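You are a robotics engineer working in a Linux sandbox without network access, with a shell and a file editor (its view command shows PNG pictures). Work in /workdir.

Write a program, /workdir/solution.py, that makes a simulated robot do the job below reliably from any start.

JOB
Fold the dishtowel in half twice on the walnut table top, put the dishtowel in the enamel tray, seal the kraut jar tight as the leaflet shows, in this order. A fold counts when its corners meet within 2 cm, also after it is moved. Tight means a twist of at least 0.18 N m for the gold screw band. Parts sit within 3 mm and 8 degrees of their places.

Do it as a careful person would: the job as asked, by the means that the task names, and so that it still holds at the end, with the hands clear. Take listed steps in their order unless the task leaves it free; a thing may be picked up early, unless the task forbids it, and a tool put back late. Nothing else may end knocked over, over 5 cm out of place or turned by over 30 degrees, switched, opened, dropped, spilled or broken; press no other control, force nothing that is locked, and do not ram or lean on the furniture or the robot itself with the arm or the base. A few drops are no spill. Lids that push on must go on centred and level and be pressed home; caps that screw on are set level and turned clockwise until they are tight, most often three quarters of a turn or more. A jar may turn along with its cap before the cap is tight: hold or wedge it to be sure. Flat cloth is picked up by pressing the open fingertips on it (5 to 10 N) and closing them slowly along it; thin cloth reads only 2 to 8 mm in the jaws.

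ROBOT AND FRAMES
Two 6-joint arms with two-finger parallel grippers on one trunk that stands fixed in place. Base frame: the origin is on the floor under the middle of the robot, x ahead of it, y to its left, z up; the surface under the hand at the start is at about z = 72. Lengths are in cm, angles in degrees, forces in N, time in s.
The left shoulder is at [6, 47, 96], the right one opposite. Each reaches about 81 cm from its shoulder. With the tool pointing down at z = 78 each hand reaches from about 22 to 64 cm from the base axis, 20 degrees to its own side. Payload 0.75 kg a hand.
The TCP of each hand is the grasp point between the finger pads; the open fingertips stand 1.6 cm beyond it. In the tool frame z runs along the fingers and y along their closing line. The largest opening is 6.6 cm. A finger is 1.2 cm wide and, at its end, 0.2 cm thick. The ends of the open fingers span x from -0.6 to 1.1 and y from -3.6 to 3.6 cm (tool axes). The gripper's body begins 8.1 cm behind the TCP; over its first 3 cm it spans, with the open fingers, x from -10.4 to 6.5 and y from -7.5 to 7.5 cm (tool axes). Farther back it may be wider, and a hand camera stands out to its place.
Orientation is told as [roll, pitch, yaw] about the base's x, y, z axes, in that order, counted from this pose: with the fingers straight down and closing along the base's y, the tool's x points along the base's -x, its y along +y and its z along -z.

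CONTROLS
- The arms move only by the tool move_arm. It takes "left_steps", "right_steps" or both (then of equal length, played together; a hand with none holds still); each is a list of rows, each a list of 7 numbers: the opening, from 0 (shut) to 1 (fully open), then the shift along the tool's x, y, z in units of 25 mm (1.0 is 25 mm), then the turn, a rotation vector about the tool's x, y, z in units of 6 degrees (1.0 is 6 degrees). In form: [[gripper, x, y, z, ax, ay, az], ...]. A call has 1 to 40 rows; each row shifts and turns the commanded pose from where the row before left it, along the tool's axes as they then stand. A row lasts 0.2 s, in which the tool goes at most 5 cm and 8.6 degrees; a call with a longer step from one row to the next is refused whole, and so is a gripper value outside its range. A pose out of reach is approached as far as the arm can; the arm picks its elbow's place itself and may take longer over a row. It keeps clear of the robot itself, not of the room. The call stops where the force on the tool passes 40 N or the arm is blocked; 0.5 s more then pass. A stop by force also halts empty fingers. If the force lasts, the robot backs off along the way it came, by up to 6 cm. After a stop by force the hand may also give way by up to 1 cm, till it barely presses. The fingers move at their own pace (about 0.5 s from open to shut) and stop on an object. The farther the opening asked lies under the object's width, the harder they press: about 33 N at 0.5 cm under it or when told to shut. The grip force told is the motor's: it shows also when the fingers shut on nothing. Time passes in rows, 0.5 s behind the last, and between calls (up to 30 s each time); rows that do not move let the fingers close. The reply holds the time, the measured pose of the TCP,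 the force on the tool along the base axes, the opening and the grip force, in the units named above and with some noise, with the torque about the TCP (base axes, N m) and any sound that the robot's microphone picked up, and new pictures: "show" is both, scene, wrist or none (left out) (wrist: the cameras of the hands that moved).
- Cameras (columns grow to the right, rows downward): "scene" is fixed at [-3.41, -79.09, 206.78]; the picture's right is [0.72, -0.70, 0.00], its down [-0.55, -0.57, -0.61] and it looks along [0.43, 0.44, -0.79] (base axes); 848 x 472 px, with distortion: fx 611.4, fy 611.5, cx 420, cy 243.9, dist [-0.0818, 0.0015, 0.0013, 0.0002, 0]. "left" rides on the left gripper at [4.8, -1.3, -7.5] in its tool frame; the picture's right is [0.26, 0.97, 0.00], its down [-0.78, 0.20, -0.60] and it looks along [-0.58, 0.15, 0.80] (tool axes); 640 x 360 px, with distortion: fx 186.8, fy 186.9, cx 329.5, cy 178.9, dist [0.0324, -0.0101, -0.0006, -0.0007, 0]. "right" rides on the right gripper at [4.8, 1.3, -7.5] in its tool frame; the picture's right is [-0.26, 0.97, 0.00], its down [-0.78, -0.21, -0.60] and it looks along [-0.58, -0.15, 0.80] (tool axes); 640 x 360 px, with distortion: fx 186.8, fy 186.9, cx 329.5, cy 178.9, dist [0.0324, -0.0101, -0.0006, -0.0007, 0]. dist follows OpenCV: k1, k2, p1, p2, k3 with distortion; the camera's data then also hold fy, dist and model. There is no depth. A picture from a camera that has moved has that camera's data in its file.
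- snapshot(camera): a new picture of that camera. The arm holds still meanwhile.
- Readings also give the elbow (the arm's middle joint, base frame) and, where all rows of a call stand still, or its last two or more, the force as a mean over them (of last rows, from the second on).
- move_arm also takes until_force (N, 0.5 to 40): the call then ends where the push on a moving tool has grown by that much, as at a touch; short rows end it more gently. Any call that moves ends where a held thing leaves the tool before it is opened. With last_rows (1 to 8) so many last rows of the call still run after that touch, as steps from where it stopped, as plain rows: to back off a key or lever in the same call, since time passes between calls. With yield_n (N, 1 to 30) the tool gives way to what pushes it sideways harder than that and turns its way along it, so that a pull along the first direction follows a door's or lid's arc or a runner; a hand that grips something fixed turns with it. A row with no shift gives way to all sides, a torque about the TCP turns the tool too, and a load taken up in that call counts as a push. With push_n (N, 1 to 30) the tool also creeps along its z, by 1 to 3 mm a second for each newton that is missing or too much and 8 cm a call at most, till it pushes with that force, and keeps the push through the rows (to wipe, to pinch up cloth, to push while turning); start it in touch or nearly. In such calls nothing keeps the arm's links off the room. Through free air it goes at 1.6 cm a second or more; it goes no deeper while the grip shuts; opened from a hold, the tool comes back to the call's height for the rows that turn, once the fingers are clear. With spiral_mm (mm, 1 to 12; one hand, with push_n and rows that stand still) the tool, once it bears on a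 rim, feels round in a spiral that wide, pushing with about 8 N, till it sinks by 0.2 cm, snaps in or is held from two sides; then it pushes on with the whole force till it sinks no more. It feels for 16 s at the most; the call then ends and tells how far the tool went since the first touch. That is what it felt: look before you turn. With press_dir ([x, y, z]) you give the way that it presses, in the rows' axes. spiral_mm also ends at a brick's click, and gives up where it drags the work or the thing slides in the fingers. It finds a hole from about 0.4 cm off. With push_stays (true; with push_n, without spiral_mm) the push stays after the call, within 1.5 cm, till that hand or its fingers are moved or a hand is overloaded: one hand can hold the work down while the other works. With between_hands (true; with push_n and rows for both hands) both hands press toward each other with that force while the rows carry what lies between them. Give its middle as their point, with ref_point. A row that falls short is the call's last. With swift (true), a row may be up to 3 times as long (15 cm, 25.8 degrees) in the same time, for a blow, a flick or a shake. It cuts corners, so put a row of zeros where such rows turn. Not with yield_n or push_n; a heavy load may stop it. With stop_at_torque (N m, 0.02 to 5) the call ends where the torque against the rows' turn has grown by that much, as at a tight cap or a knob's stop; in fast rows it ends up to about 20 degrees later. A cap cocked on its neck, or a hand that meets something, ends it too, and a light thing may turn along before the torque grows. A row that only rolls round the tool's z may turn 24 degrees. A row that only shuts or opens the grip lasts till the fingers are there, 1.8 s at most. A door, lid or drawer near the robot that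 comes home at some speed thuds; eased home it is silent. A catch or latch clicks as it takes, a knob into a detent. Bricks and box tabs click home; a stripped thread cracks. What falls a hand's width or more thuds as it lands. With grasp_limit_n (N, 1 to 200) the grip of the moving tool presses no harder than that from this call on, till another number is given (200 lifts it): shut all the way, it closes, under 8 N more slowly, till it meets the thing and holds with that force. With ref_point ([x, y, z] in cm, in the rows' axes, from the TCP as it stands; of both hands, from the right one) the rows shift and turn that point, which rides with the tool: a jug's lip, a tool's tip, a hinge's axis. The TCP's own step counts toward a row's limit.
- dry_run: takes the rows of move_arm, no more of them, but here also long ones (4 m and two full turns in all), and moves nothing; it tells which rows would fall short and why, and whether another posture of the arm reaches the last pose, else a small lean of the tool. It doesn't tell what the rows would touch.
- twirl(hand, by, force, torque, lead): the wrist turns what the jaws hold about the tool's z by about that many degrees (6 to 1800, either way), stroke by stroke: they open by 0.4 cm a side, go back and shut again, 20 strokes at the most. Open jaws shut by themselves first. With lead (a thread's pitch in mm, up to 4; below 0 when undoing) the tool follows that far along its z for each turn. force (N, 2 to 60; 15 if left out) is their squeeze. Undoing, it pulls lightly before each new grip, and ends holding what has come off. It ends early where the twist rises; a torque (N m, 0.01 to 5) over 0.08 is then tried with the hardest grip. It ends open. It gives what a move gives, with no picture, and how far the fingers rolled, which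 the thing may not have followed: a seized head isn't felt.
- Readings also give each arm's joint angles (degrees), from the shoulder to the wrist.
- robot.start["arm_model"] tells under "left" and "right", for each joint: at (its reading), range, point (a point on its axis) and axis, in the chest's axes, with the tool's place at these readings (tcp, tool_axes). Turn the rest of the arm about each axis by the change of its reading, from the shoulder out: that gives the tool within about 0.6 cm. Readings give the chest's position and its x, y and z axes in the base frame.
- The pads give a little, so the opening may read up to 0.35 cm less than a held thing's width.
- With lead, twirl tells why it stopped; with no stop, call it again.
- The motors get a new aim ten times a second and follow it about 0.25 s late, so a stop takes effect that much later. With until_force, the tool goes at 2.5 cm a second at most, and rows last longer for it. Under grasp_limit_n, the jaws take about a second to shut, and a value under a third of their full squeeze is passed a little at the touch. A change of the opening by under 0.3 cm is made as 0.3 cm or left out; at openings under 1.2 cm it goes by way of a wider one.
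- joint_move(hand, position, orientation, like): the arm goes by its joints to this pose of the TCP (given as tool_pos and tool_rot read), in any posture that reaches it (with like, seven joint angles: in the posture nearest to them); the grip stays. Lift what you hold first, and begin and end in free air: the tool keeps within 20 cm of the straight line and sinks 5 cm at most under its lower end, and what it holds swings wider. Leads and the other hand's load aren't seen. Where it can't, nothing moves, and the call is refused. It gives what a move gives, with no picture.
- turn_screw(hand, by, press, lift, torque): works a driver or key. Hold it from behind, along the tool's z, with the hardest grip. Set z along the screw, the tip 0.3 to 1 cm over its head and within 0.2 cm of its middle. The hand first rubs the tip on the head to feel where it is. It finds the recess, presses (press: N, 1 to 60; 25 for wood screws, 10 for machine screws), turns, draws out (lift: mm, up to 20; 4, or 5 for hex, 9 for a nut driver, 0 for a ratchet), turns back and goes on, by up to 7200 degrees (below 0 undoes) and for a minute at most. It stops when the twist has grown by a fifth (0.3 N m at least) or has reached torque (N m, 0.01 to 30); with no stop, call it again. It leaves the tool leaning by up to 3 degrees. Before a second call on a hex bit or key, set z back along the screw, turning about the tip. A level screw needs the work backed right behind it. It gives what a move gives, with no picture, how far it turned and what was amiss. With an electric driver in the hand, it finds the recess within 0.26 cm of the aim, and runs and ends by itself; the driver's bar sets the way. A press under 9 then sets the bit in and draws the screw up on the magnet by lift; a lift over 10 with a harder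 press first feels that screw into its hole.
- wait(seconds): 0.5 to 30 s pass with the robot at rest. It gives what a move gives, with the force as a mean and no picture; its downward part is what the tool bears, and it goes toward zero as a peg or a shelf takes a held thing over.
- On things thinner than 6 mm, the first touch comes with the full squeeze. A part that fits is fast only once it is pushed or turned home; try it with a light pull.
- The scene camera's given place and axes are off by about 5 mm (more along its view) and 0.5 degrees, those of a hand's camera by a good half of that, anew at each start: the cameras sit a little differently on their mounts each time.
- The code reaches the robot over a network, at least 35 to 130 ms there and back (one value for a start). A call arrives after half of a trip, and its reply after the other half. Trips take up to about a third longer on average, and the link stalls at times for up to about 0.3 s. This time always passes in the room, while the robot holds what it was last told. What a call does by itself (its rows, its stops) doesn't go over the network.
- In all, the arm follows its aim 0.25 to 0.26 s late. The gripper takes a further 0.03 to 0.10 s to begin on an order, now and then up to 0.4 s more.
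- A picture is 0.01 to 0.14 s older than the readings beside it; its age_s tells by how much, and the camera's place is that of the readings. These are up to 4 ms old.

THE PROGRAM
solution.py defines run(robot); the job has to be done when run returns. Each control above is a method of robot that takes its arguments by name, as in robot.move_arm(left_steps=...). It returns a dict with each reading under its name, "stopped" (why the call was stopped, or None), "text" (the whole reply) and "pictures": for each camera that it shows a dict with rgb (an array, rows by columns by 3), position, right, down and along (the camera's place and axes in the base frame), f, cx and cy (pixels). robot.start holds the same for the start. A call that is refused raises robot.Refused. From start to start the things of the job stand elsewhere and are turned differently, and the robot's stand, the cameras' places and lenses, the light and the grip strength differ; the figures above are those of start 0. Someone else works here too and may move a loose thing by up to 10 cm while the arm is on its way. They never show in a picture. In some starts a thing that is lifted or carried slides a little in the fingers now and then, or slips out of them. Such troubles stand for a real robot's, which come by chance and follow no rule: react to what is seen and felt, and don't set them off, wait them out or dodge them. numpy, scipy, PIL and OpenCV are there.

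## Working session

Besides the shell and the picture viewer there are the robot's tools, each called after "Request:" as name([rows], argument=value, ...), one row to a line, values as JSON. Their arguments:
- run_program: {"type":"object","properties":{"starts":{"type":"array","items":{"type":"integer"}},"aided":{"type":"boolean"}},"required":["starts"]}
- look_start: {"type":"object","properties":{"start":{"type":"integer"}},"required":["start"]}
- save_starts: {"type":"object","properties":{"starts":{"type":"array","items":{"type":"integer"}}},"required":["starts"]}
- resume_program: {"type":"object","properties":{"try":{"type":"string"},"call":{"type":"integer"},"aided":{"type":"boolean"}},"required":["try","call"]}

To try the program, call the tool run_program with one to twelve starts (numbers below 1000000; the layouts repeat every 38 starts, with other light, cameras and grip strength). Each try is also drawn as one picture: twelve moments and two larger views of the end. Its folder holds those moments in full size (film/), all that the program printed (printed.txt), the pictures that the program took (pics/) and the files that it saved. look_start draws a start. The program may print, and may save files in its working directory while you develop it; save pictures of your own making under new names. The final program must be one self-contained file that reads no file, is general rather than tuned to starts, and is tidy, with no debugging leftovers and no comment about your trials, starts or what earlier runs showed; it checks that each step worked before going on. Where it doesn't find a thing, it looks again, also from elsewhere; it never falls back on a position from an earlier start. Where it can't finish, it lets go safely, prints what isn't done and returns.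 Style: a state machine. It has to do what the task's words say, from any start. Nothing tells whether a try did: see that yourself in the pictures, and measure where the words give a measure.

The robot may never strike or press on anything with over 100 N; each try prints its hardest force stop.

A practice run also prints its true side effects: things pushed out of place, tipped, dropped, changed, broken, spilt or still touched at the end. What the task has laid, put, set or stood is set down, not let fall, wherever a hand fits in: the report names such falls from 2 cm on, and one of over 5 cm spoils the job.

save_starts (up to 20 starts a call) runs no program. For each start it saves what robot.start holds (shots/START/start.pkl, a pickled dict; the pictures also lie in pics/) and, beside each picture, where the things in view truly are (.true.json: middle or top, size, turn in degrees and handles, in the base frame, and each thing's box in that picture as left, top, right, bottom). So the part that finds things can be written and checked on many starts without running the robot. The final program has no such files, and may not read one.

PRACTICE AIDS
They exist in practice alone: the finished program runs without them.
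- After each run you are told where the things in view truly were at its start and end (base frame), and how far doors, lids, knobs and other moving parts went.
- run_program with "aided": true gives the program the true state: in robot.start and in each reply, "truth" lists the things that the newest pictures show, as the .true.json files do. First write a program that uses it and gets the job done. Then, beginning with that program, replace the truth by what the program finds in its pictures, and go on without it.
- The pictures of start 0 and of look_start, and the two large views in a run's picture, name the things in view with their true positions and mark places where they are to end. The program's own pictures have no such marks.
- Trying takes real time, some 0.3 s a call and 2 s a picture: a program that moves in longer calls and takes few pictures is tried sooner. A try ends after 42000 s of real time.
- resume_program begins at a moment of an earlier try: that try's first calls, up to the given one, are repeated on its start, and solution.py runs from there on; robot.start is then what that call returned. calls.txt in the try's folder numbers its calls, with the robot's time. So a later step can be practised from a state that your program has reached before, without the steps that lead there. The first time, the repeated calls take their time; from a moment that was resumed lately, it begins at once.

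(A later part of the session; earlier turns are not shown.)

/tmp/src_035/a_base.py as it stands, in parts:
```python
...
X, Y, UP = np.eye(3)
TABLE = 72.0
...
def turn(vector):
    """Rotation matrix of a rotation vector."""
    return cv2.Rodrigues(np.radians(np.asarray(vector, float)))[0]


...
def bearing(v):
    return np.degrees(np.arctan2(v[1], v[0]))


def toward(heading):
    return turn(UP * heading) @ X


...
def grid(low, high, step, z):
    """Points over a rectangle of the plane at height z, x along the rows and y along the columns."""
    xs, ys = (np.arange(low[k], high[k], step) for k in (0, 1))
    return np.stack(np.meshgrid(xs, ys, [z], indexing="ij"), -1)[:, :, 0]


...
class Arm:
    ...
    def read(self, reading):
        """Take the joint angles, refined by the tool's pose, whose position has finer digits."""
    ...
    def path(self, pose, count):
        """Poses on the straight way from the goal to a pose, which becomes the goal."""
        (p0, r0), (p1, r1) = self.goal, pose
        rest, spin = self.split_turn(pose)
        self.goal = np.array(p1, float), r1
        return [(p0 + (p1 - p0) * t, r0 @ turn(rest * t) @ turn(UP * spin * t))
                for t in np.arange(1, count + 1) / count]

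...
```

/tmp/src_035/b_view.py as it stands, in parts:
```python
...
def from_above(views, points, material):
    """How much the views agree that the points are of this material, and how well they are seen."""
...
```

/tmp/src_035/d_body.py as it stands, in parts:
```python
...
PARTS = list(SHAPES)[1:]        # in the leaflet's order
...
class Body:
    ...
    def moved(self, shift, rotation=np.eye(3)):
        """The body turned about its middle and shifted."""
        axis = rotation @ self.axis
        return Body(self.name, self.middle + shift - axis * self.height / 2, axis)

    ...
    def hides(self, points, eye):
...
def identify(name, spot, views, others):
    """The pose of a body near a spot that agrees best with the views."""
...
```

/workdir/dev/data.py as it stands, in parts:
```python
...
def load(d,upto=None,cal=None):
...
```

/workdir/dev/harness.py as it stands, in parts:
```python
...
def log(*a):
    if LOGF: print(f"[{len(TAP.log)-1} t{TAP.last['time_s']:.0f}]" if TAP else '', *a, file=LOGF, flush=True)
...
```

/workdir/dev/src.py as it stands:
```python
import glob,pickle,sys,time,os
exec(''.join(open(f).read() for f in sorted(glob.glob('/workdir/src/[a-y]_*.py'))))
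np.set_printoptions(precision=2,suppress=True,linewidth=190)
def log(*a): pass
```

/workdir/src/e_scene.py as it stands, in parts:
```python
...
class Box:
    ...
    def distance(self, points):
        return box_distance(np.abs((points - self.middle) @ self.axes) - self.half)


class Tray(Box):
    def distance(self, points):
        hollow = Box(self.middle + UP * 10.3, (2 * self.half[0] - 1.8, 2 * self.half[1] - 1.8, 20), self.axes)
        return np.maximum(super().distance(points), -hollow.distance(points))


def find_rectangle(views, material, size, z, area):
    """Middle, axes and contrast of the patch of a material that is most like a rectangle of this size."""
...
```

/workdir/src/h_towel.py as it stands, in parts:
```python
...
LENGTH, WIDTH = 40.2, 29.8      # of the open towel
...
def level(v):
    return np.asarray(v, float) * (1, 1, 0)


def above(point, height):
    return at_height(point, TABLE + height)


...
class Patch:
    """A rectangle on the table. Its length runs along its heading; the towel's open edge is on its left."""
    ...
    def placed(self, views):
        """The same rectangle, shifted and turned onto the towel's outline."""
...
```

View /workdir/v/a.png

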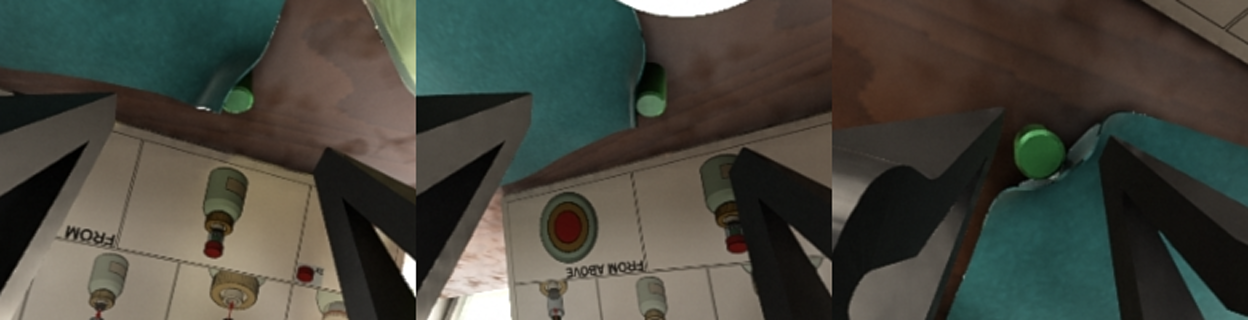

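```bash
cd /workdir; cat src/e_scene.py; grep -n "def from_above" -A22 src/b_view.py; grep -n "^LEANS\|^SURE\|^WHOLE_AREA\|^PARTS" -A2 src/*.py
```

```text
# ---------------------------------------------------------------- the scene

HAND_BOXES = (      # rail, camera stand, camera and wrist, by opposite corners in the tool's frame
    ((-3, -8, -11.5), (3, 8, -7.7)), ((-10.9, -2.6, -13), (-3, 2.6, -8)),
    ((3, -3.2, -10.5), (6.7, 3.2, -6.4)), ((-3.5, -3.5, -23), (3.5, 3.5, -17)))
PARTS_AREA, WHOLE_AREA = ((18, 0), (82, 66)), ((18, -22), (82, 66))
SURE = 0.45     # merit from which a body counts as seen


@functools.cache
def hand_points(opening):
    """Points on the hand in the tool's frame, and the gap that each has to keep."""
    body = []
    for low, high in HAND_BOXES:
        ticks = [np.linspace(a, b, int((b - a) / 2) + 2) for a, b in zip(low, high)]
        points = np.stack(np.meshgrid(*ticks), -1).reshape(-1, 3)
        body.append(points[np.any((points == low) | (points == high), 1)])
    finger = np.vstack([np.linspace(a, b, 4, endpoint=False) for a, b in zip(FINGER_SECTIONS, FINGER_SECTIONS[1:])])
    finger = np.concatenate([finger, (finger + np.roll(finger, 1, 1)) / 2]).reshape(-1, 3) + Y * opening / 2
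    points = np.vstack([finger, finger * [1, -1, 1]] + body)
    return points, np.interp(points[:, 2], [-6, FINGER], [0.8, 0.15])


class Box:
    def __init__(self, middle, size, axes=np.eye(3)):
        self.middle, self.half, self.axes = np.array(middle, float), np.array(size) / 2, axes

    def size(self):
        return norm(self.half)

    def distance(self, points):
        return box_distance(np.abs((points - self.middle) @ self.axes) - self.half)


class Tray(Box):
    def distance(self, points):
        hollow = Box(self.middle + UP * 10.3, (2 * self.half[0] - 1.8, 2 * self.half[1] - 1.8, 20), self.axes)
        return np.maximum(super().distance(points), -hollow.distance(points))


def find_rectangle(views, material, size, z, area):
    """Middle, axes and contrast of the patch of a material that is most like a rectangle of this size."""
    points = grid(*area, 0.5, z)
    likeness = from_above(views, points, material)[0]
    span = np.ceil(np.hypot(*size) / 2) + 3
    offsets, found = grid((-span, -span), (span + 0.1, span + 0.1), 0.5, 0), []
    for heading in range(-90, 90, 2):
        beyond = (np.abs(offsets @ turn(UP * heading))[..., :2] - np.divide(size, 2)).max(-1)
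        weights = np.clip(-2 * beyond, -1, 1) * np.exp(-np.abs(beyond) / 3) * (beyond < 3)
        weights /= np.where(weights > 0, weights.clip(0).sum(), (-weights).clip(0).sum())
        contrast = cv2.filter2D(likeness, -1, weights, borderType=cv2.BORDER_CONSTANT)
        found.append((points.reshape(-1, 3)[contrast.argmax()], turn(UP * heading), contrast.max()))
    return max(found, key=lambda rectangle: rectangle[2])


def find_leaflet(features):
    """Boxes round the leaning leaflet and its foot, from the features that lie in its plane."""
    points = features[np.all((features > (52, -50, TABLE + 2)) & (features < (98, 50, TABLE + 27)), 1)]
    if len(points) < 12:
        raise Trouble("the leaflet is not to be seen")
    a, b, c = points[np.random.default_rng(0).integers(len(points), size=(3, 400))]
    normals = unit(np.cross(b - a, c - a))
    near = np.abs(normals @ points.T - np.sum(normals * a, 1)[:, None]) < 0.5
    points = points[near[np.argmax(near.sum(1) * (np.abs(normals[:, 0]) > 0.7))]]
    normal = np.linalg.svd(points - points.mean(0))[2][2]
    axes = turn(UP * bearing(normal * np.sign(normal[0])))
    sheet = axes @ turn(Y * 30)
    edges = np.percentile(points @ sheet[:, 1], (1, 99))
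    middle = sheet @ [np.median(points @ sheet[:, 0]), edges.mean(), 0]
    middle += sheet[:, 2] * (TABLE + 13.5 - middle[2]) / sheet[2, 2]
    width = 44 + abs(edges[1] - edges[0] - 40)
    return {"leaflet": Box(middle, (1.5, width, 32), sheet),
            "leaflet foot": Box(at_height(middle + 12 * axes[:, 0], TABLE), (41, width, 2), axes)}


def find_near_edge(views):
    """The x of the table's near edge: the line that all views show at the same place."""
    points, total, count = grid((14, -45), (36, 45), 0.25, TABLE)[:, ::8], 0, 0
    for view in views:
        pixels, normals = view.normals(points, Y)
        shown = view.shows(pixels, 6) & (view.eye[0] - points[..., 0] > -12)
        shown &= ndimage.maximum_filter1d(view.sample(pixels, view.likeness("towel")), 9, 0) < 0.3
        total, count = total + (shown * view.edginess(pixels, normals)).sum(1), count + shown.sum(1)
    clarity = total / (count + 20)
    return points[np.argmax(clarity - ndimage.median_filter(clarity, 13)), 0, 0]


class Scene:
    """Where the things are."""

    def __init__(self):
        self.bodies, self.near_edge = {}, None
        self.boxes = {"trunk": Box((0, 0, 41), (35, 200, 83))}

    def others(self):
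        return list(self.bodies.values())

    def gaps(self, points, without=()):
        """How far each point is from the nearest thing."""
        middle, gaps = points.mean(0), np.full(len(points), 12.0)
        span = norm(points - middle).max() + 4
        for name, thing in (self.bodies | self.boxes).items():
            if name not in without and norm(thing.middle - middle) < span + thing.size():
                gaps = np.minimum(gaps, thing.distance(points))
        return gaps

    def room(self, pose, opening, without=(), load=None):
        """The room that a hand and its load have to spare at a pose."""
        points, needs = hand_points(round(opening, 1))
        points = points @ pose[1].T + pose[0]
        if (over_table := np.min(points[:, 2] - TABLE - needs + needs.min())) < 0:
            return over_table
        room = np.min(self.gaps(points, without) - needs)
        return min(room, self.gaps(load.carried(pose).hull(), without).min()) if load else room

    def search(self, name, views, area=PARTS_AREA, least=SURE - 0.15):
        """Look for a body in an area of the table and note it if it is there. Returns whether it is."""
        others = [body for body in self.others() if body.name != name]
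        spots = [spot for spot in likely_spots(name, views, *area, 6) if self.boxes["leaflet foot"].distance(at_height(spot, TABLE)) > -0.9]
        fits = [identify(name, spot, views, others) for spot in spots[:3]]
        for fit in fits:
            fit.merit -= 0.3 * any(body.distance(fit.middle) < 0 and body.merit > fit.merit for body in others)
        best = max(fits, key=lambda fit: fit.merit, default=None)
        if best and best.merit > least:
            self.bodies[name] = best
            return True
        return False

    def add_board(self, views):
        middle, axes, contrast = find_rectangle(views, "board", (19, 8), TABLE + 1, PARTS_AREA)
        if contrast < 0.15:
            raise Trouble("the parts board is not to be seen")
        gasket = self.bodies.get("gasket")
        along = axes[:, 0] * (np.sign((gasket.foot - middle) @ axes[:, 0]) if gasket else 1)
        for name, shift, size in (("board", 0, (19.4, 8.4, 2)), ("peg", 6, (4.2, 4.2, 5.2)),
                                  ("bung holder", -0.7, (2.2, 2.2, 4)), ("chamber holder", -6.3, (2.8, 2.8, 6))):
            self.boxes[name] = Box(at_height(middle + shift * along, TABLE), size, axes)

    def add_tray(self, views):
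        middle, axes, contrast = find_rectangle(views, "lid", (27, 22), TABLE + 2.5, ((20, -72), (84, -8)))
        if contrast < 0.08:
            raise Trouble("the tray is not to be seen")
        self.boxes["tray"] = Tray(at_height(middle, TABLE), (27, 22, 5), axes)

    def mind_hand(self, pose):
        """Count the hand that holds still among the things."""
        for k, (low, high) in enumerate(HAND_BOXES + (((-2, -5.5, -8), (2, 5.5, FINGER)),)):
            self.boxes[f"hand {k}"] = Box(pose[0] + pose[1] @ np.add(low, high) / 2, np.subtract(high, low) + 1, pose[1])

    def forget_hand(self):
        self.boxes = {name: box for name, box in self.boxes.items() if not name.startswith("hand")}
156:def from_above(views, points, material):
157-    """How much the views agree that the points are of this material, and how well they are seen."""
158-    total, seen = np.zeros((2,) + points.shape[:-1])
159-    for view in views:
160-        pixels, reach = view.project(points), view.eye - points
161-        weight = view.shows(pixels) * np.maximum(unit(reach)[..., 2], 0) ** 2 * 20 / norm(reach)
162-        total += weight * view.sample(pixels, view.likeness(material))
163-        seen += weight
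164-    return total / (seen + 1e-3), seen
165-
166-
167-def feature_tracks(views):
168-    """Features seen in three or more views, as arrays of view, feature, ray in camera axes and colour."""
169-    sift = cv2.SIFT_create(1500, 3, 0.012, 15)
170-    pixels, looks, rays = [], [], []
171-    for view in views:
172-        grey = (255 * (cv2.cvtColor(view.rgb, cv2.COLOR_RGB2GRAY) / 255) ** 0.6).astype(np.uint8)
173-        keys, look = sift.detectAndCompute(grey, None)
174-        pixels.append(np.array([key.pt for key in keys]) - 0.25)
175-        looks.append(np.sqrt(look / look.sum(1, keepdims=True)))
176-        rays.append(view.rays(pixels[-1]))
177-    local = [ray @ view.axes for ray, view in zip(rays, views)]
178-    first = np.cumsum([0] + [len(p) for p in pixels])
src/d_body.py:17:PARTS = list(SHAPES)[1:]        # in the leaflet's order
src/d_body.py:18:LEANS = {"jar": (), "gasket": (), "weight": (135,), "lid": (125, 180), "bung": (65, 90, 180), "chamber": (20, 90, 180)}
src/d_body.py-19-
src/d_body.py-20-
--
src/e_scene.py:8:PARTS_AREA, WHOLE_AREA = ((18, 0), (82, 66)), ((18, -22), (82, 66))
src/e_scene.py:9:SURE = 0.45     # merit from which a body counts as seen
src/e_scene.py-10-
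src/e_scene.py-11-
```

```bash
cd /workdir; cat dev/data.py | head -40; cat > dev/ring.py <<'E'
exec(open('/workdir/dev/data.py').read())
import sys
for d in ('036_start31','036_start29','036_start11','036_start33','036_start21','020_start1','020_start9','020_start22'):
    arms,views,T=load('/workdir/runs/'+d,14)[:3]
    T=views[0].T
    middle,axes,c=find_rectangle(views,'towel',(WIDTH,LENGTH),TABLE,((14,-50),(82,45)))
    p=Patch(middle,bearing(axes[:,1]),LENGTH,WIDTH).placed(views).placed(views)
    area=Box(above(p.middle,0),(LENGTH,WIDTH,1),turn(UP*p.heading))
    for n in PARTS:
        t=T.get(n) or views[-1].T.get(n)
        if not t: continue
        r=max(t['size'][:2])/2; c=above(np.array(t['centre']),0)
        if area.distance(c)>r+1.5: continue
        ring=np.array([c+(r+k)*toward(a) for a in range(0,360,15) for k in (.4,.9)])
        ring=ring[area.distance(ring)<-.45]
        ring=ring[(np.abs((ring-area.middle)@area.axes)[:,:2]<area.half[:2]-.6).all(1)]
        l=from_above(views,ring,'towel')[0] if len(ring) else np.zeros(0)
        print(d,n,round(area.distance(c),1),len(ring),np.sort(l)[::max(1,len(l)//8)].round(2),(l<.25).sum())
E
OMP_NUM_THREADS=1 python3 dev/ring.py
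```

```text
exec(open('/workdir/dev/src.py').read())
NAMES=dict(weight='stoneware pickle weight',gasket='orange jar gasket',lid='white airlock lid',band='gold screw band',bung='black rubber bung',chamber='clear airlock chamber',bell='green airlock bell',cap='red airlock cap',jar='kraut jar',board='airlock parts board',tray='enamel tray',towel='dishtowel',leaflet='kraut jar leaflet',table='walnut table top')
SURVEYS={s:f'/workdir/runs/020_start{s}' for s in(0,1,2,7,9,11,15,18,20,22,29,34)}; SURVEYS.update({s:f'/workdir/runs/013_start{s}' for s in(6,8,10,13)}); SURVEYS.update({s:f'/workdir/runs/009_start{s}' for s in(3,4,5,14)})
def load(d,upto=None,cal=None):
    L=pickle.load(open(d+'/log.pkl','rb')); s=int(d.split('start')[-1].split('_')[0]); arms=[Arm(n,L[0][2]) for n in('left','right')]
    f=d+'/cal.pkl' if os.path.exists(d+'/cal.pkl') else f'/workdir/dev/cal/{s}.pkl'
    for a,c in zip(arms,pickle.load(open(f,'rb'))): a.offsets,a.sag,a.mount=c
    views=[];T={}
    for i,e in enumerate(L[:upto]):
        r=e[2]
        for t in r.get('truth') or []: T[t['name']]=t
        if 'left_tool_pos' in r:
            for a in arms: a.read(r)
        for a in arms:
            if a.name in (r.get('pictures') or {}): v=View(r['pictures'][a.name],a); v.call=i; v.T={k:T[n] for k,n in NAMES.items() if n in T}; views.append(v)
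    for a in arms:
        if any(v.arm is a for v in views): balance_white(a,views[:30])
    return arms,views,{k:T[n] for k,n in NAMES.items() if n in T}
def draw(v,bodies,c=None,r=60,k=4,others=()):
    p=v.project(bodies[0].middle if c is None else c); M=np.array([[-k,0,k*(r+p[0])],[0,-k,k*(r+p[1])]],float)
    im=cv2.warpAffine(v.rgb,M,(int(2*r*k),int(2*r*k)),flags=cv2.INTER_CUBIC)
    for b in bodies:
        P=b.edges(v,list(bodies)+list(others))[0]
        for q in v.project(P)@M[:,:2].T+M[:,2]: cv2.circle(im,(int(round(q[0])),int(round(q[1]))),1,(255,0,255),-1)
    return im[...,::-1]
def sheet(ims,n=4,f='v/a.png'):
    ims=list(ims); ims+=[ims[0]*0]*(-len(ims)%n); cv2.imwrite(f,np.vstack([np.hstack(ims[i:i+n]) for i in range(0,len(ims),n)]))
def profile(pairs,r1,z0,z1,st=.02,others=()):
    """pairs: (body, view). mean edginess over (r,z) on the half facing the eye and the far half"""
    R=np.arange(.1,r1,st);Z=np.arange(z1,z0,-st); acc=np.zeros((2,len(Z),len(R))); n=acc*0
    for b,v in pairs:
        f=unit(np.cross(b.axis,np.cross(v.eye-b.foot,b.axis))); s=np.cross(b.axis,f)
        for th in np.arange(0,6.28,.2):
            P=b.foot+Z[:,None,None]*b.axis+R[None,:,None]*(np.cos(th)*f+np.sin(th)*s); px,nn=v.normals(P,np.cos(th)*s-np.sin(th)*f)
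            ok=v.shows(px); k=int(np.cos(th)<0); e=v.edginess(px,nn); acc[k]+=np.minimum(e/(1-e),5)*ok; n[k]+=ok
    return acc/(n+1),R,Z
def show_profile(pairs,r1,z0,z1,st=.02,k=2):
    A,R,Z=profile(pairs,r1,z0,z1,st); A=A/A.max((1,2),keepdims=True); im=np.stack([A[0],(A[0]*A[1])**.5,A[1]],-1)**1.5
    im=cv2.resize((im*255).astype(np.uint8),None,fx=k,fy=k,interpolation=cv2.INTER_CUBIC)
    for ring in pairs[0][0].rings:
036_start31 bell -0.5 32 [0.13 0.16 0.23 0.4  0.53 0.68 0.71 0.8 ] 10
036_start29 bung -0.5 43 [0.06 0.39 0.54 0.86 0.98 0.99 0.99 0.99 1.  ] 4
036_start29 chamber -0.5 48 [0.07 0.09 0.25 0.72 0.84 0.95 0.99 0.99] 13
036_start11 bung 1.4 1 [0.9] 0
036_start11 chamber 2.7 0 [] 0
036_start33 band 3.6 0 [] 0
020_start1 chamber 1.4 4 [0.57 0.87 0.93 0.95] 0
020_start9 bung -0.5 39 [0.48 0.53 0.79 0.88 0.92 0.98 0.99 0.99 0.99 0.99] 0
020_start22 bung -0.5 33 [0.12 0.29 0.56 0.63 0.93 0.99 1.   1.   1.  ] 4
```

```bash
cd /workdir; sed -n 1,155p src/b_view.py | grep -v "^$" | sed -n 1,135p
```

```text
# ---------------------------------------------------------------- pictures and calibration
COLOURS = {
    "weight": (120, 140, 178), "gasket": (215, 92, 45), "lid": (222, 220, 214), "band": (190, 155, 55),
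    "bung": (30, 29, 29), "chamber": (168, 200, 226), "bell": (55, 135, 72), "cap": (210, 48, 42),
    "jar": (118, 136, 104), "board": (212, 175, 118), "towel": (55, 112, 116), "wood": (104, 70, 56),
}
@functools.cache
def colour_table():
    """For every colour, the chances of the materials, each seen in shade, light and glare."""
    def tone(rgb):
        level = np.log(rgb + 14.0)
        return np.stack([(level[..., 0] - level[..., 1]) / 0.06, (level[..., 2] - level[..., 1]) / 0.05,
                         level.mean(-1) / 0.16], -1).astype(np.float32)
    cube = tone(np.indices((52, 52, 52)).reshape(3, -1).T * 5 + 2)
    table = []
    for name, colour in COLOURS.items():
        glares = {"bung": (0, 0.01, 0.03), "wood": (0, 0.02, 0.05, 0.12, 0.3, 0.7)}.get(name, (0, 0.01, 0.04, 0.12, 0.3))
        looks = [np.minimum(gain * (np.divide(colour, 255) ** 2.2 * light + glare), 1) ** (1 / 2.2) * 255
                 for gain in (0.6, 1, 1.8, 3) for light in (0.2, 0.5, 1) for glare in glares]
        chance = sum((1 + np.sum((cube - look) ** 2, 1) / 4) ** -4 for look in tone(np.array(looks)))
        table.append(chance / len(looks) * (3 if name == "wood" else 1))
    return dict(zip(COLOURS, (table / (np.sum(table, 0) + 1e-5)).reshape(-1, 52, 52, 52).astype(np.float32)))
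def camera_axes(picture):
    u, _, vt = np.linalg.svd(np.array([picture["right"], picture["down"], picture["along"]]).T)
    return u @ vt
class View:
    """A picture with the true pose of its camera."""
    def __init__(self, picture, arm=None):
        self.rgb = np.ascontiguousarray(picture["rgb"])
        self.size = np.array(self.rgb.shape[1::-1])
        self.lens = np.array([[picture["f"], 0, picture["cx"]],
                              [0, picture.get("fy", picture["f"]), picture["cy"]], [0, 0, 1.0]])
        self.distortion = np.array(picture.get("dist", np.zeros(5)), float)
        self.eye, self.axes = np.array(picture["position"], float), camera_axes(picture)
        self.arm = arm
        self.open = np.ones(self.rgb.shape[:2], np.uint8)       # where no finger is in the way
        if arm:
            self.q, self.width = arm.q.copy(), arm.width
            self.locate()
    def locate(self):
        self.tool = self.arm.true_pose(self.q)
        self.eye, self.axes = self.arm.camera_pose(self.q)
        self.open[:] = 1
        for side in (1, -1):
            self.mask_finger(self.tool, self.width, side)
    def mask_finger(self, tool, width, side):
        corners = (FINGER_SECTIONS + Y * width / 2) * [1, side, 1] @ tool[1].T + tool[0]
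        for piece in zip(corners, corners[1:]):
            self.mask(np.vstack(piece))
    def mask(self, points):
        outline = cv2.convexHull(np.clip(self.project(points), -3000, 3000).astype(np.int32))
        cv2.fillConvexPoly(self.open, outline, 0)
        cv2.polylines(self.open, [outline], True, 0, 4)
    def project(self, points):
        local = (points - self.eye) @ self.axes
        depth = np.maximum(local[..., 2], 0.1 * norm(local) + 1e-6)
        x, y = local[..., 0] / depth, local[..., 1] / depth
        k1, k2, p1, p2, k3 = self.distortion
        r = np.minimum(x * x + y * y, 4.5)
        radial = 1 + r * (k1 + r * (k2 + r * k3))
        bent = np.stack([x * radial + 2 * p1 * x * y + p2 * (r + 2 * x * x),
                         y * radial + 2 * p2 * x * y + p1 * (r + 2 * y * y)], -1)
        return bent * np.diag(self.lens)[:2] + self.lens[:2, 2]
    def flow(self, points):
        """How the points move in the picture for a shift along each axis."""
        return (self.project(points + 0.01 * np.eye(3)[:, None]) - self.project(points)) / 0.01
    def rays(self, pixels):
        pixels = np.asarray(pixels, float)
        flat = cv2.undistortPointsIter(pixels.reshape(-1, 1, 2), self.lens, self.distortion,
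                                       None, None, (3, 20, 1e-6)).reshape(pixels.shape)
        return unit(np.concatenate([flat, np.ones_like(flat[..., :1])], -1) @ self.axes.T)
    def on_plane(self, pixels, z):
        rays = self.rays(pixels)
        return self.eye + rays * (z - self.eye[2]) / np.minimum(rays[..., 2:], -1e-3)
    def shows(self, pixels, margin=2):
        column, row = np.moveaxis(np.clip(pixels, 0, self.size - 1).astype(int), -1, 0)
        return np.all((pixels > margin) & (pixels < self.size - 1 - margin), -1) & (self.open[row, column] > 0)
    def tones(self):
        """The picture with its shadows lifted, for finding edges."""
        return 255 * (cv2.GaussianBlur(self.rgb.astype(np.float32), (0, 0), 0.6) / 255) ** 0.7
    def slopes(self):
        """The structure tensor of the tones."""
        dx, dy = (cv2.Sobel(self.tones, -1, k, 1 - k) / 8 for k in (1, 0))
        return np.stack([(a * b).sum(-1) for a, b in ((dx, dx), (dx, dy), (dy, dy))], -1)
    def normals(self, points, tangents):
        pixels = self.project(points)
        return pixels, unit(self.project(points + 0.01 * tangents) - pixels)[..., ::-1] * [-1, 1]
    def edginess(self, pixels, normals):
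        """From 0 to 1, how clear an edge with this normal is at each pixel."""
        xx, xy, yy = np.moveaxis(self.sample(pixels, self.slopes), -1, 0)
        across = xx * normals[..., 0] ** 2 + 2 * xy * normals[..., 0] * normals[..., 1] + yy * normals[..., 1] ** 2
        strength = np.maximum(np.sqrt(np.maximum(across, 0)) - 1.5 * np.sqrt(np.maximum(xx + yy - across, 0)), 0)
        return strength / (strength + 5)
    def nearest_edges(self, pixels, normals, reach):
        """How far along its normal the nearest clear edge lies from each pixel, and its weight."""
        steps = np.arange(-reach - 1, reach + 1.01, 0.5)
        lines = pixels[:, None] + steps[:, None] * normals[:, None]
        profile = sum(self.sample(lines + side * normals[:, None, ::-1] * [-1, 1], self.tones) for side in (-1, 0, 1))
        slope = norm(profile[:, 2:] - profile[:, :-2]) / 3
        before, here, after = slope[:, :-2], slope[:, 1:-1], slope[:, 2:]
        merit = (here > before) * (here >= after) * np.sqrt(here) * np.exp(-0.5 * (steps[2:-2] / reach) ** 2)
        best = np.arange(len(pixels)), merit.argmax(1)
        bend = np.minimum(before[best] - 2 * here[best] + after[best], -1e-6)
        offset = steps[2:-2][best[1]] + np.clip(0.25 * (before[best] - after[best]) / bend, -0.5, 0.5)
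        return offset, (merit[best] > 0) * np.clip((here[best] - 2) / 15, 0, 1)
    def shades(self):
        balanced = cv2.GaussianBlur(self.rgb, (0, 0), 0.8) / self.arm.white
        return tuple(np.moveaxis(np.minimum(balanced / 5, 51).astype(np.uint8), -1, 0))
    def likeness(self, material):
        return colour_table()[material][self.shades]
    def sample(self, pixels, image=None):
        image = np.asarray(self.rgb if image is None else image, np.float32)
        grid = pixels.astype(np.float32).reshape(len(pixels), -1, 2)
        values = cv2.remap(image, grid, None, cv2.INTER_LINEAR, borderMode=cv2.BORDER_REPLICATE)
        return values.reshape(pixels.shape[:-1] + image.shape[2:])
def balance_white(arm, views):
    """The grey fingers tell the camera's colour cast."""
    pixels = np.vstack([view.rgb[view.open == 0][::7] for view in views if view.arm is arm]).astype(float)
    pixels = pixels[(pixels.min(1) > 40) & (pixels.max(1) < 235)]
    cast = np.median(pixels / pixels[:, 1:2], 0) / [1.01, 1, 0.98]
    arm.white = cast / cast.max()
```

```bash
cd /workdir; python3 - <<'E'
s=open('dev/ring.py').read()
i=s.index("        ring=np.array")
s=s[:i]+'''        P=grid(c-3,c+3,.25,TABLE).reshape(-1,3); P=P[(np.abs((P-area.middle)@area.axes)[:,:2]<area.half[:2]-.7).all(1)]
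        l=from_above(views,P,'wood')[0] if len(P) else np.zeros(1)
        print(d,n,len(P),[(l>t).sum() for t in (.2,.3,.4,.5)],l.max().round(2))
'''
open('dev/ring.py','w').write(s)
E
OMP_NUM_THREADS=1 python3 dev/ring.py
```

```text
036_start31 bell 350 [np.int64(11), np.int64(5), np.int64(1), np.int64(0)] 0.43
036_start29 bung 455 [np.int64(0), np.int64(0), np.int64(0), np.int64(0)] 0.04
036_start29 chamber 576 [np.int64(76), np.int64(0), np.int64(0), np.int64(0)] 0.24
036_start11 bung 96 [np.int64(0), np.int64(0), np.int64(0), np.int64(0)] 0.0
036_start11 chamber 0 [np.int64(0), np.int64(0), np.int64(0), np.int64(0)] 0.0
036_start33 band 0 [np.int64(0), np.int64(0), np.int64(0), np.int64(0)] 0.0
020_start1 chamber 45 [np.int64(0), np.int64(0), np.int64(0), np.int64(0)] 0.13
020_start9 bung 432 [np.int64(0), np.int64(0), np.int64(0), np.int64(0)] 0.1
020_start22 bung 384 [np.int64(0), np.int64(0), np.int64(0), np.int64(0)] 0.04
```

```bash
cd /workdir; cat src/d_body.py; cat runs/036_start13/printed.txt | tail -5; tail -3 runs/036_start13/calls.txt; free -m
```

```text
# ---------------------------------------------------------------- the jar and its parts

SHAPES = {      # rings of inner radius, outer radius, bottom and top
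    "jar": ((0, 3.9, 0, 0.2), (0, 4.1, 0.2, 7.8), (0, 3.93, 7.8, 8.5), (0, 3.63, 8.5, 9.1), (0, 3.18, 9.1, 9.55),
            (0, 2.55, 9.55, 11.2), (0, 2.07, 11.2, 11.5)),
    "weight": ((0, 1.78, 0, 0.74), (0, 0.475, 0.74, 2.0)),
    "gasket": ((2.13, 2.55, 0, 0.4),),
    "lid": ((0.67, 1.8, 0, 0.5), (0.67, 2.55, 0.5, 0.9), (0.67, 1.19, 0.9, 2.0)),
    "band": ((2.6, 2.88, 0, 1.7), (1.7, 2.88, 1.7, 1.9)),
    "bung": ((0.42, 0.63, 0, 1.0), (0.42, 1.1, 1.0, 1.9)),
    "chamber": ((0, 0.37, 0, 1.4), (0, 1.6, 1.4, 1.6), (1.34, 1.6, 1.6, 5.1), (0, 0.41, 1.6, 4.5)),
    "bell": ((0.78, 0.95, 0, 2.9), (0, 0.95, 2.9, 3.05)),
    "cap": ((1.64, 1.9, 0, 1.35), (0, 1.9, 1.35, 1.58)),
}
PARTS = list(SHAPES)[1:]        # in the leaflet's order
LEANS = {"jar": (), "gasket": (), "weight": (135,), "lid": (125, 180), "bung": (65, 90, 180), "chamber": (20, 90, 180)}


@functools.cache
def outline_samples(name):
    """Rows of radius, height, angle, side (of a contour; 0 on a circle) and length."""
    rings = SHAPES[name]
    circles = [(r, z) for ring in rings for r in ring[:2] for z in ring[2:] if r]
    rows = []
    for r, z in (circle for circle in circles if circles.count(circle) == 1):
        count = int(16 + 16 * r)
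        rows += [(r, z, 2 * np.pi * k / count, 0, 2 * np.pi * r / count) for k in range(count)]
    for _, r, bottom, top in rings:
        count = int(np.ceil((top - bottom) / 0.3))
        rows += [(r, bottom + (top - bottom) * (k + 0.5) / count, 0, side, (top - bottom) / count)
                 for k in range(count) for side in (1, -1)]
    return np.array(rows)


class Body:
    """One of the round things, at a pose given by its foot and its axis."""

    def __init__(self, name, foot, axis=UP):
        self.name, self.foot, self.axis = name, np.array(foot, float), unit(axis)
        self.rings = np.array(SHAPES[name])
        self.radius, self.height = self.rings[:, 1].max(), self.rings[:, 3].max()
        self.middle = self.at(self.height / 2)
        self.lean = angle(self.axis, UP)
        self.merit = 0.0

    def at(self, height):
        return self.foot + self.axis * height

    def moved(self, shift, rotation=np.eye(3)):
        """The body turned about its middle and shifted."""
        axis = rotation @ self.axis
        return Body(self.name, self.middle + shift - axis * self.height / 2, axis)

    def bottom(self):
        heights = self.rings[:, 2:] * self.axis[2] - self.rings[:, 1:2] * norm(self.axis[:2])
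        return self.foot[2] + heights.min()

    def resting(self, z):
        return self.moved(UP * (z - self.bottom()))

    def carried(self, pose):
        """The body, given in a tool's frame, with the tool at this pose."""
        return Body(self.name, pose[0] + pose[1] @ self.foot, pose[1] @ self.axis)

    def seen_from(self, pose):
        return Body(self.name, (self.foot - pose[0]) @ pose[1], self.axis @ pose[1])

    def distance(self, points):
        height = (points - self.foot) @ self.axis
        radius = norm(points - self.at(height[..., None]))
        _, outer, bottom, top = self.rings.T
        beside, beyond = radius[..., None] - outer, np.abs(height[..., None] - (top + bottom) / 2) - (top - bottom) / 2
        return box_distance(np.stack([beside, beyond], -1)).min(-1)

    def hull(self):
        return np.vstack([self.circle(outer, z, int(8 + 4 * outer))
                          for _, outer, bottom, top in self.rings for z in np.linspace(bottom, top, int(top - bottom) + 2)])

    def circle(self, radius, height, count=12):
        angles = np.linspace(0, 2 * np.pi, count, endpoint=False)
        return self.at(height) + radius * np.c_[np.cos(angles), np.sin(angles), 0 * angles] @ swing(UP, self.axis).T

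    def hides(self, points, eye):
        rays = unit(eye - points)
        start = points + 0.09 * rays - self.foot
        height, climb = start @ self.axis, rays @ self.axis + 1e-9
        start, rays = start - height[:, None] * self.axis, rays - climb[:, None] * self.axis
        nearest = -np.sum(start * rays, 1) / (np.sum(rays * rays, 1) + 1e-9)
        hidden = np.zeros(len(points), bool)
        for inner, outer, bottom, top in self.rings:
            enter, leave = np.sort([(bottom + 0.03 - height) / climb, (top - 0.03 - height) / climb], 0)
            enter = np.maximum(enter, 0)
            least, first, last = (norm(start + t[:, None] * rays) for t in (np.clip(nearest, enter, leave), enter, leave))
            hidden |= (leave > enter) & (least < outer - 0.03) & (np.maximum(first, last) > inner + 0.03)
        return hidden

    def edges(self, view, others):
        """Points, tangents and lengths of the edges that a view should show."""
        radius, height, phase, side, length = outline_samples(self.name).T
        toward_eye = np.cross(self.axis, np.cross(view.eye - self.foot, self.axis))
        front, beside = unit(toward_eye), unit(np.cross(self.axis, toward_eye))
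        phase = (phase + side * np.arccos(np.minimum(radius / norm(toward_eye), 1)))[:, None]
        points = self.at(height[:, None]) + radius[:, None] * (np.cos(phase) * front + np.sin(phase) * beside)
        tangents = np.where(side[:, None] != 0, self.axis, np.cos(phase) * beside - np.sin(phase) * front)
        seen = view.shows(view.project(points)) & ((side == 0) | (radius < norm(toward_eye)))
        for body in [self] + self.behind(view, others):
            seen &= ~body.hides(points, view.eye)
        if self.name == "jar":      # of the glass only the silhouette shows
            seen &= ~self.hides(points, 2 * points - view.eye)
        return points[seen], tangents[seen], length[seen]

    def behind(self, view, others):
        """The other bodies that may be in the way."""
        sight = unit(self.middle - view.eye)
        return [other for other in others if other.name != self.name
                and norm(np.cross(other.middle - view.eye, sight)) < self.size() + other.size()]

    def size(self):
        return np.hypot(self.radius, self.height / 2)

    def best_views(self, views, others, count=4):
        worth = [self.edges(view, others)[2].sum() / norm(view.eye - self.middle) ** 1.5 for view in views]
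        return [views[k] for k in np.argsort(worth)[::-1][:count] if worth[k] > 0.3 * max(worth)]

    def merits(self, views, others, shifts=np.zeros((1, 3))):
        """How well the edges and the colour agree with the views, for each of these shifts."""
        inner = np.vstack([self.circle((a + b) / 2, (c + d) / 2) for a, b, c, d in self.rings])
        total = np.zeros(len(shifts))
        for view in views:
            points, tangents, length = self.edges(view, others)
            if len(points) < 8:
                continue
            pixels, normals = view.normals(points, tangents)
            length = length * norm(np.cross(tangents, unit(points - view.eye)))
            clarity = view.edginess(pixels + np.tensordot(shifts, view.flow(points), 1), normals)
            total += (clarity - 0.2) @ length / (0.6 * length.sum() + min(4 * self.size(), 12))
            pixels = view.project(inner)
            colour = view.sample(pixels + np.tensordot(shifts, view.flow(inner), 1), view.likeness(self.name))
            total += 0.4 * (colour * view.shows(pixels)).mean(1)
        return total / max(len(views), 1)

    def aligned(self, views, others, span=1.2, frame=np.eye(3)):
        """The body slid along the frame's first two axes to where it agrees best."""
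        shift, merit = best_shift([self], views, others, span, frame)
        body = self.moved(shift)
        body.merit = merit
        return body

    def fitted(self, views, others, slack, reaches=(4, 3, 2, 2, 1.5, 1.5), frame=np.eye(3)):
        """The body fitted to the edges in the views; slack is the doubt in shift and turn along the frame's axes."""
        body, change = self, np.zeros(6)
        for reach in reaches:
            system = np.diag(np.asarray(slack, float) ** -2)
            slope = -system @ change
            for view in views:
                points, tangents, length = body.edges(view, others)
                if len(points) < 8:
                    continue
                pixels, normals = view.normals(points, tangents)
                offset, weight = view.nearest_edges(pixels, normals, reach)
                pull = np.sum(view.flow(points) * normals, 2).T @ frame
                rows = np.c_[pull, np.radians(np.cross((points - body.middle) @ frame, pull))]
                weight *= 3 * length / (1 + (offset / (0.4 * reach)) ** 2) ** 2
                system += rows.T * weight @ rows
                slope += rows.T @ (weight * offset)
            change = change + np.linalg.solve(system, slope)
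            body = self.moved(frame @ change[:3], turn(frame @ change[3:]))
        body.merit = body.merits(views, others)[0]
        return body


def best_shift(bodies, views, others, span, frame=np.eye(3)):
    """The common shift along the frame's first two axes with which the bodies agree best, and its merit."""
    shifts = grid((-span, -span), (1.01 * span, 1.01 * span), span / 8, 0).reshape(-1, 3) @ frame.T
    merits = np.mean([body.merits(views, others, shifts) for body in bodies], 0)
    return shifts[merits.argmax()], merits.max()


def likely_spots(name, views, low, high, count):
    """Places where the views show a patch of a body's colour and size."""
    body = Body(name, np.zeros(3))
    heights = {"gasket": [2.6], "chamber": [2.2], "jar": [1, 4, 7]}.get(name, [0.6 * body.height])
    layers = [grid(low, high, 0.25, TABLE + height) for height in heights]
    points, (likeness, seen) = np.mean(layers, 0), np.mean([from_above(views, layer, name) for layer in layers], 0)
    distance = norm(grid((-6, -6), (6.01, 6.01), 0.25, 0))
    inside = (distance < body.radius - 0.1) & (distance > body.rings[-1, 0] * (name in ("gasket", "band")))
    around = (distance > body.radius + 0.4) & (distance < body.radius + 1.5)
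    contrast = cv2.filter2D(likeness, -1, inside / inside.sum() - around / around.sum() / len(layers)) * np.minimum(seen / 0.3, 1)
    peaks = (contrast == ndimage.maximum_filter(contrast, 11)) & (contrast > 0.03)
    return points[peaks][np.argsort(-contrast[peaks])[:count]]


def identify(name, spot, views, others):
    """The pose of a body near a spot that agrees best with the views."""
    floors = {"gasket": (0, 2.2), "jar": (0,)}.get(name, (0, 1.0))
    leans = [(0, 0)] + [(lean, heading) for lean in LEANS.get(name, (90, 180))
                        for heading in range(0, 360, 360 if lean == 180 else 30)]
    guesses = [Body(name, spot, turn(np.cross(UP, toward(heading)) * lean) @ UP) for lean, heading in leans]
    guesses = [guess.moved(spot - guess.middle).resting(TABLE + floor) for guess in guesses
               for floor in (floors if guess.lean < 30 else floors[:1])]
    views = guesses[0].best_views(views, others)
    if name == "jar":
        guesses = [guesses[0].aligned(views, others, 2.4)]
    guesses = sorted((guess.aligned(views, others) for guess in guesses), key=lambda guess: -guess.merit)
    level = [guess for guess in guesses if guess.lean in (0, 180)]
    fits = [guess.fitted(views, others, (1, 1, 0.2, 0.3, 0.3, 1)) for guess in level[:2]]
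    for guess in [guess for guess in guesses if guess not in level][:3]:
        fits.append(guess.fitted(views, others, (1, 1, 0.2, 4, 4, 15)))
        fits[-1].merit -= 0.03
    return max(fits, key=lambda fit: fit.merit - (0.12 if name in ("bell", "cap") else 0.06) * (fit.lean > 150))
21 79.6 s move_arm
22 81.7 s move_arm
23 84.3 s move_arm
               total        used        free      shared  buff/cache   available
Mem:            3984         401        2795          13        1024        3582
Swap:              0           0           0
```

```bash
cd /workdir; cat > dev/ring.py <<'E'
exec(open('/workdir/dev/data.py').read())
import sys,re
for d in ('036_start31','036_start29','036_start11','036_start33','036_start21','035_start1','035_start11','040_start13'):
    txt=open(f'/workdir/runs/{d}/log.txt').read()
    cl=[(int(a),n) for a,n in re.findall(r'\[(\d+) t\d+\] clearing (\w+)',txt)]
    if not cl or not os.path.exists(f'/workdir/runs/{d}/cal.pkl'): continue
    arms,views,T=load('/workdir/runs/'+d,cl[-1][0]+6)[:3]
    C=np.array(views[0].T['towel']['own_corners']); C[3]=C[0]+C[2]-C[1]
    for c,n in cl:
        V=[v for v in views if v.call>c and v.arm.name=='left'][:2]
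        t=V[0].T[n]; b=identify(n,np.array(t['centre']),V,[]); sh=level(b.middle-t['centre'])
        p=Patch(C.mean(0)+sh,bearing(C[0]-C[1]),LENGTH,WIDTH)
        P=grid(b.middle-3.5,b.middle+3.5,.25,TABLE+.1).reshape(-1,3)
        P=P[(np.abs((P-p.middle)@turn(UP*p.heading))[:,:2]<np.array([LENGTH,WIDTH])/2-.8).all(1)&(b.distance(P)>.5)]
        if not len(P): print(d,n,'none'); continue
        o=[]
        for v in V:
            l,s=from_above([v],P,'towel'); ok=(s>.02)&~b.hides(P,v.eye)&~b.moved(UP*.4).hides(P,v.eye); o.append((int(ok.sum()),int((ok&(l<.15)).sum())))
        print(d,n,len(P),o)
E
OMP_NUM_THREADS=1 python3 dev/ring.py
```

```text
036_start31 bell 340 [(328, 27), (319, 57)]
036_start29 chamber 561 [(451, 0), (461, 0)]
036_start29 bung 603 [(559, 0), (557, 0)]
036_start11 bung 168 [(168, 0), (168, 0)]
036_start33 band 10 [(10, 0), (10, 0)]
036_start33 band 10 [(10, 0), (10, 0)]
036_start21 weight none
035_start1 chamber 115 [(81, 0), (58, 2)]
035_start11 bung 168 [(168, 0), (168, 0)]
040_start13 bung 196 [(196, 0), (196, 0)]
```

```bash
cd /workdir; for s in 15 17 21 26 29 33 39; do echo "== $s"; python3 - <<E
import pickle,numpy as np,re
L=pickle.load(open('runs/036_start$s/log.pkl','rb')); T={}
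for e in L:
    for t in e[2].get('truth') or []: T[t['name']]=t
j=np.array(T['kraut jar']['centre'])
print(' '.join(f"{n.split()[-1]}({np.hypot(*(np.array(t['centre'])-j)[:2]):.2f},z{t['foot_top_z'][0]-72:.1f},T{t['tilt']})" for n,t in T.items() if any(w in n for w in('weight','gasket',' lid','band','bung','chamber','bell',' cap'))))
E
grep -E "SOUND|STOP|TROUBLE" runs/036_start$s/log.txt | grep -v "take_end" | cut -c1-120 | sed 's/; the commanded.*//' | tr -s ' ' | tr '\n' '|' | cut -c1-900; echo; done
```

```text
== 15
weight(0.10,z9.2,T0) gasket(0.00,z11.2,T0) lid(0.10,z11.1,T0) bung(0.10,z12.1,T0) chamber(0.14,z12.3,T0) bell(0.14,z14.7,T0) band(0.00,z10.4,T0) cap(0.14,z16.7,T0)
[138 t359] TROUBLE insert the weight does not go in|[329 t686] STOP stopped in row 11 (left hand): the force on the tool passed its limit at 40 N (the readings are from |[381 t805] TROUBLE insert the chamber does not go in|[470 t950] STOP stopped in row 9 (left hand): the force on the tool passed its limit at 40 N (the readings are from a|[470 t950] SOUND heard snap|

== 17
weight(0.10,z9.2,T0) gasket(0.10,z11.2,T0) lid(0.10,z11.1,T0) bung(0.14,z12.1,T0) chamber(0.10,z12.3,T0) bell(0.10,z14.7,T0) band(0.00,z10.4,T0) cap(0.10,z16.7,T0)
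[232 t485] TROUBLE screw the fingers have slid off the band|[248 t505] STOP stopped in row 4 (left hand): the torque grew by the amount asked|[294 t578] STOP stopped in row 10 (left hand): the force on the tool passed its limit at 40 N (the readings are from |[398 t756] STOP stopped in row 9 (left hand): the force on the tool passed its limit at 42 N (the readings are from a|[398 t756] SOUND heard snap|

== 21
weight(0.10,z9.2,T0) gasket(0.00,z11.2,T0) lid(0.10,z11.1,T0) bung(0.10,z12.1,T0) chamber(0.10,z12.3,T0) bell(0.10,z14.7,T0) band(0.00,z10.4,T0) cap(0.10,z16.7,T0)
[366 t678] STOP stopped in row 11 (left hand): the force on the tool passed its limit at 43 N (the readings are from |[486 t881] STOP stopped in row 10 (left hand): the force on the tool passed its limit at 46 N (the readings are from |[486 t881] SOUND heard snap|

== 26
weight(0.10,z9.2,T0) gasket(0.10,z11.2,T0) lid(0.00,z11.1,T0) bung(0.00,z12.1,T0) chamber(0.00,z12.3,T0) bell(0.14,z14.7,T0) band(0.00,z10.4,T0) cap(0.00,z16.7,T0)
[252 t543] STOP stopped in row 3 (left hand): the torque grew by the amount asked|[252 t543] TROUBLE screw the fingers have slid off the band|[271 t566] STOP stopped in row 3 (left hand): the torque grew by the amount asked|[271 t566] TROUBLE screw the fingers have slid off the band|[325 t651] STOP stopped in row 11 (left hand): the force on the tool passed its limit at 40 N (the readings are from |[421 t814] STOP stopped in row 9 (left hand): the force on the tool passed its limit at 42 N (the readings are from a|[421 t814] SOUND heard snap|

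== 29
weight(0.10,z9.2,T0) gasket(0.00,z11.2,T0) lid(0.00,z11.1,T0) bung(0.10,z12.1,T0) chamber(0.00,z12.3,T0) bell(0.10,z14.7,T0) band(0.00,z10.4,T0) cap(0.00,z16.7,T0)
[322 t674] STOP stopped in row 11 (left hand): the force on the tool passed its limit at 44 N (the readings are from |[418 t840] STOP stopped in row 9 (left hand): the force on the tool passed its limit at 40 N (the readings are from a|[418 t840] SOUND heard snap|

== 33
weight(0.00,z9.2,T0) gasket(0.10,z11.2,T0) lid(0.10,z11.1,T0) bung(0.00,z12.1,T0) chamber(0.00,z12.3,T0) bell(0.00,z14.7,T0) band(0.00,z10.4,T0) cap(0.00,z16.7,T0)
[26 t110] TROUBLE make_room there is no way to move the band|[29 t117] TROUBLE make_room there is no way to move the band|[52 t168] STOP stopped in row 1 (right hand): the force on the tool passed its limit at 51 N (the readings are from a|[67 t191] STOP stopped in row 1 (right hand): the force on the tool passed its limit at 51 N (the readings are from a|[82 t215] STOP stopped in row 1 (right hand): the force on the tool passed its limit at 50 N (the readings are from a|[97 t238] STOP stopped in row 1 (right hand): the force on the tool passed its limit at 49 N (the readings are from a|[112 t262] STOP stopped in row 1 (right hand): the force on the tool passed its limit at 51 N (the readings are from |[129 t289] STOP stopped in row 1 (right hand): the force on the tool passed its limit at 55 N (the readings are from |[348 t666] STOP stopped in row 3 (left hand): the torque grew by the a

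== 39
weight(0.14,z9.2,T0) gasket(0.10,z11.2,T0) lid(0.00,z11.1,T0) bung(0.10,z12.1,T0) chamber(0.10,z12.3,T0) bell(0.20,z14.7,T0) band(0.00,z10.4,T0) cap(0.10,z16.7,T0)
[266 t553] STOP stopped in row 3 (left hand): the torque grew by the amount asked|[266 t553] TROUBLE screw the fingers have slid off the band|[280 t570] STOP stopped in row 4 (left hand): the torque grew by the amount asked|[343 t684] STOP stopped in row 12 (left hand): the force on the tool passed its limit at 44 N (the readings are from |[447 t856] STOP stopped in row 9 (left hand): the force on the tool passed its limit at 42 N (the readings are from a|[447 t856] SOUND heard snap|
```

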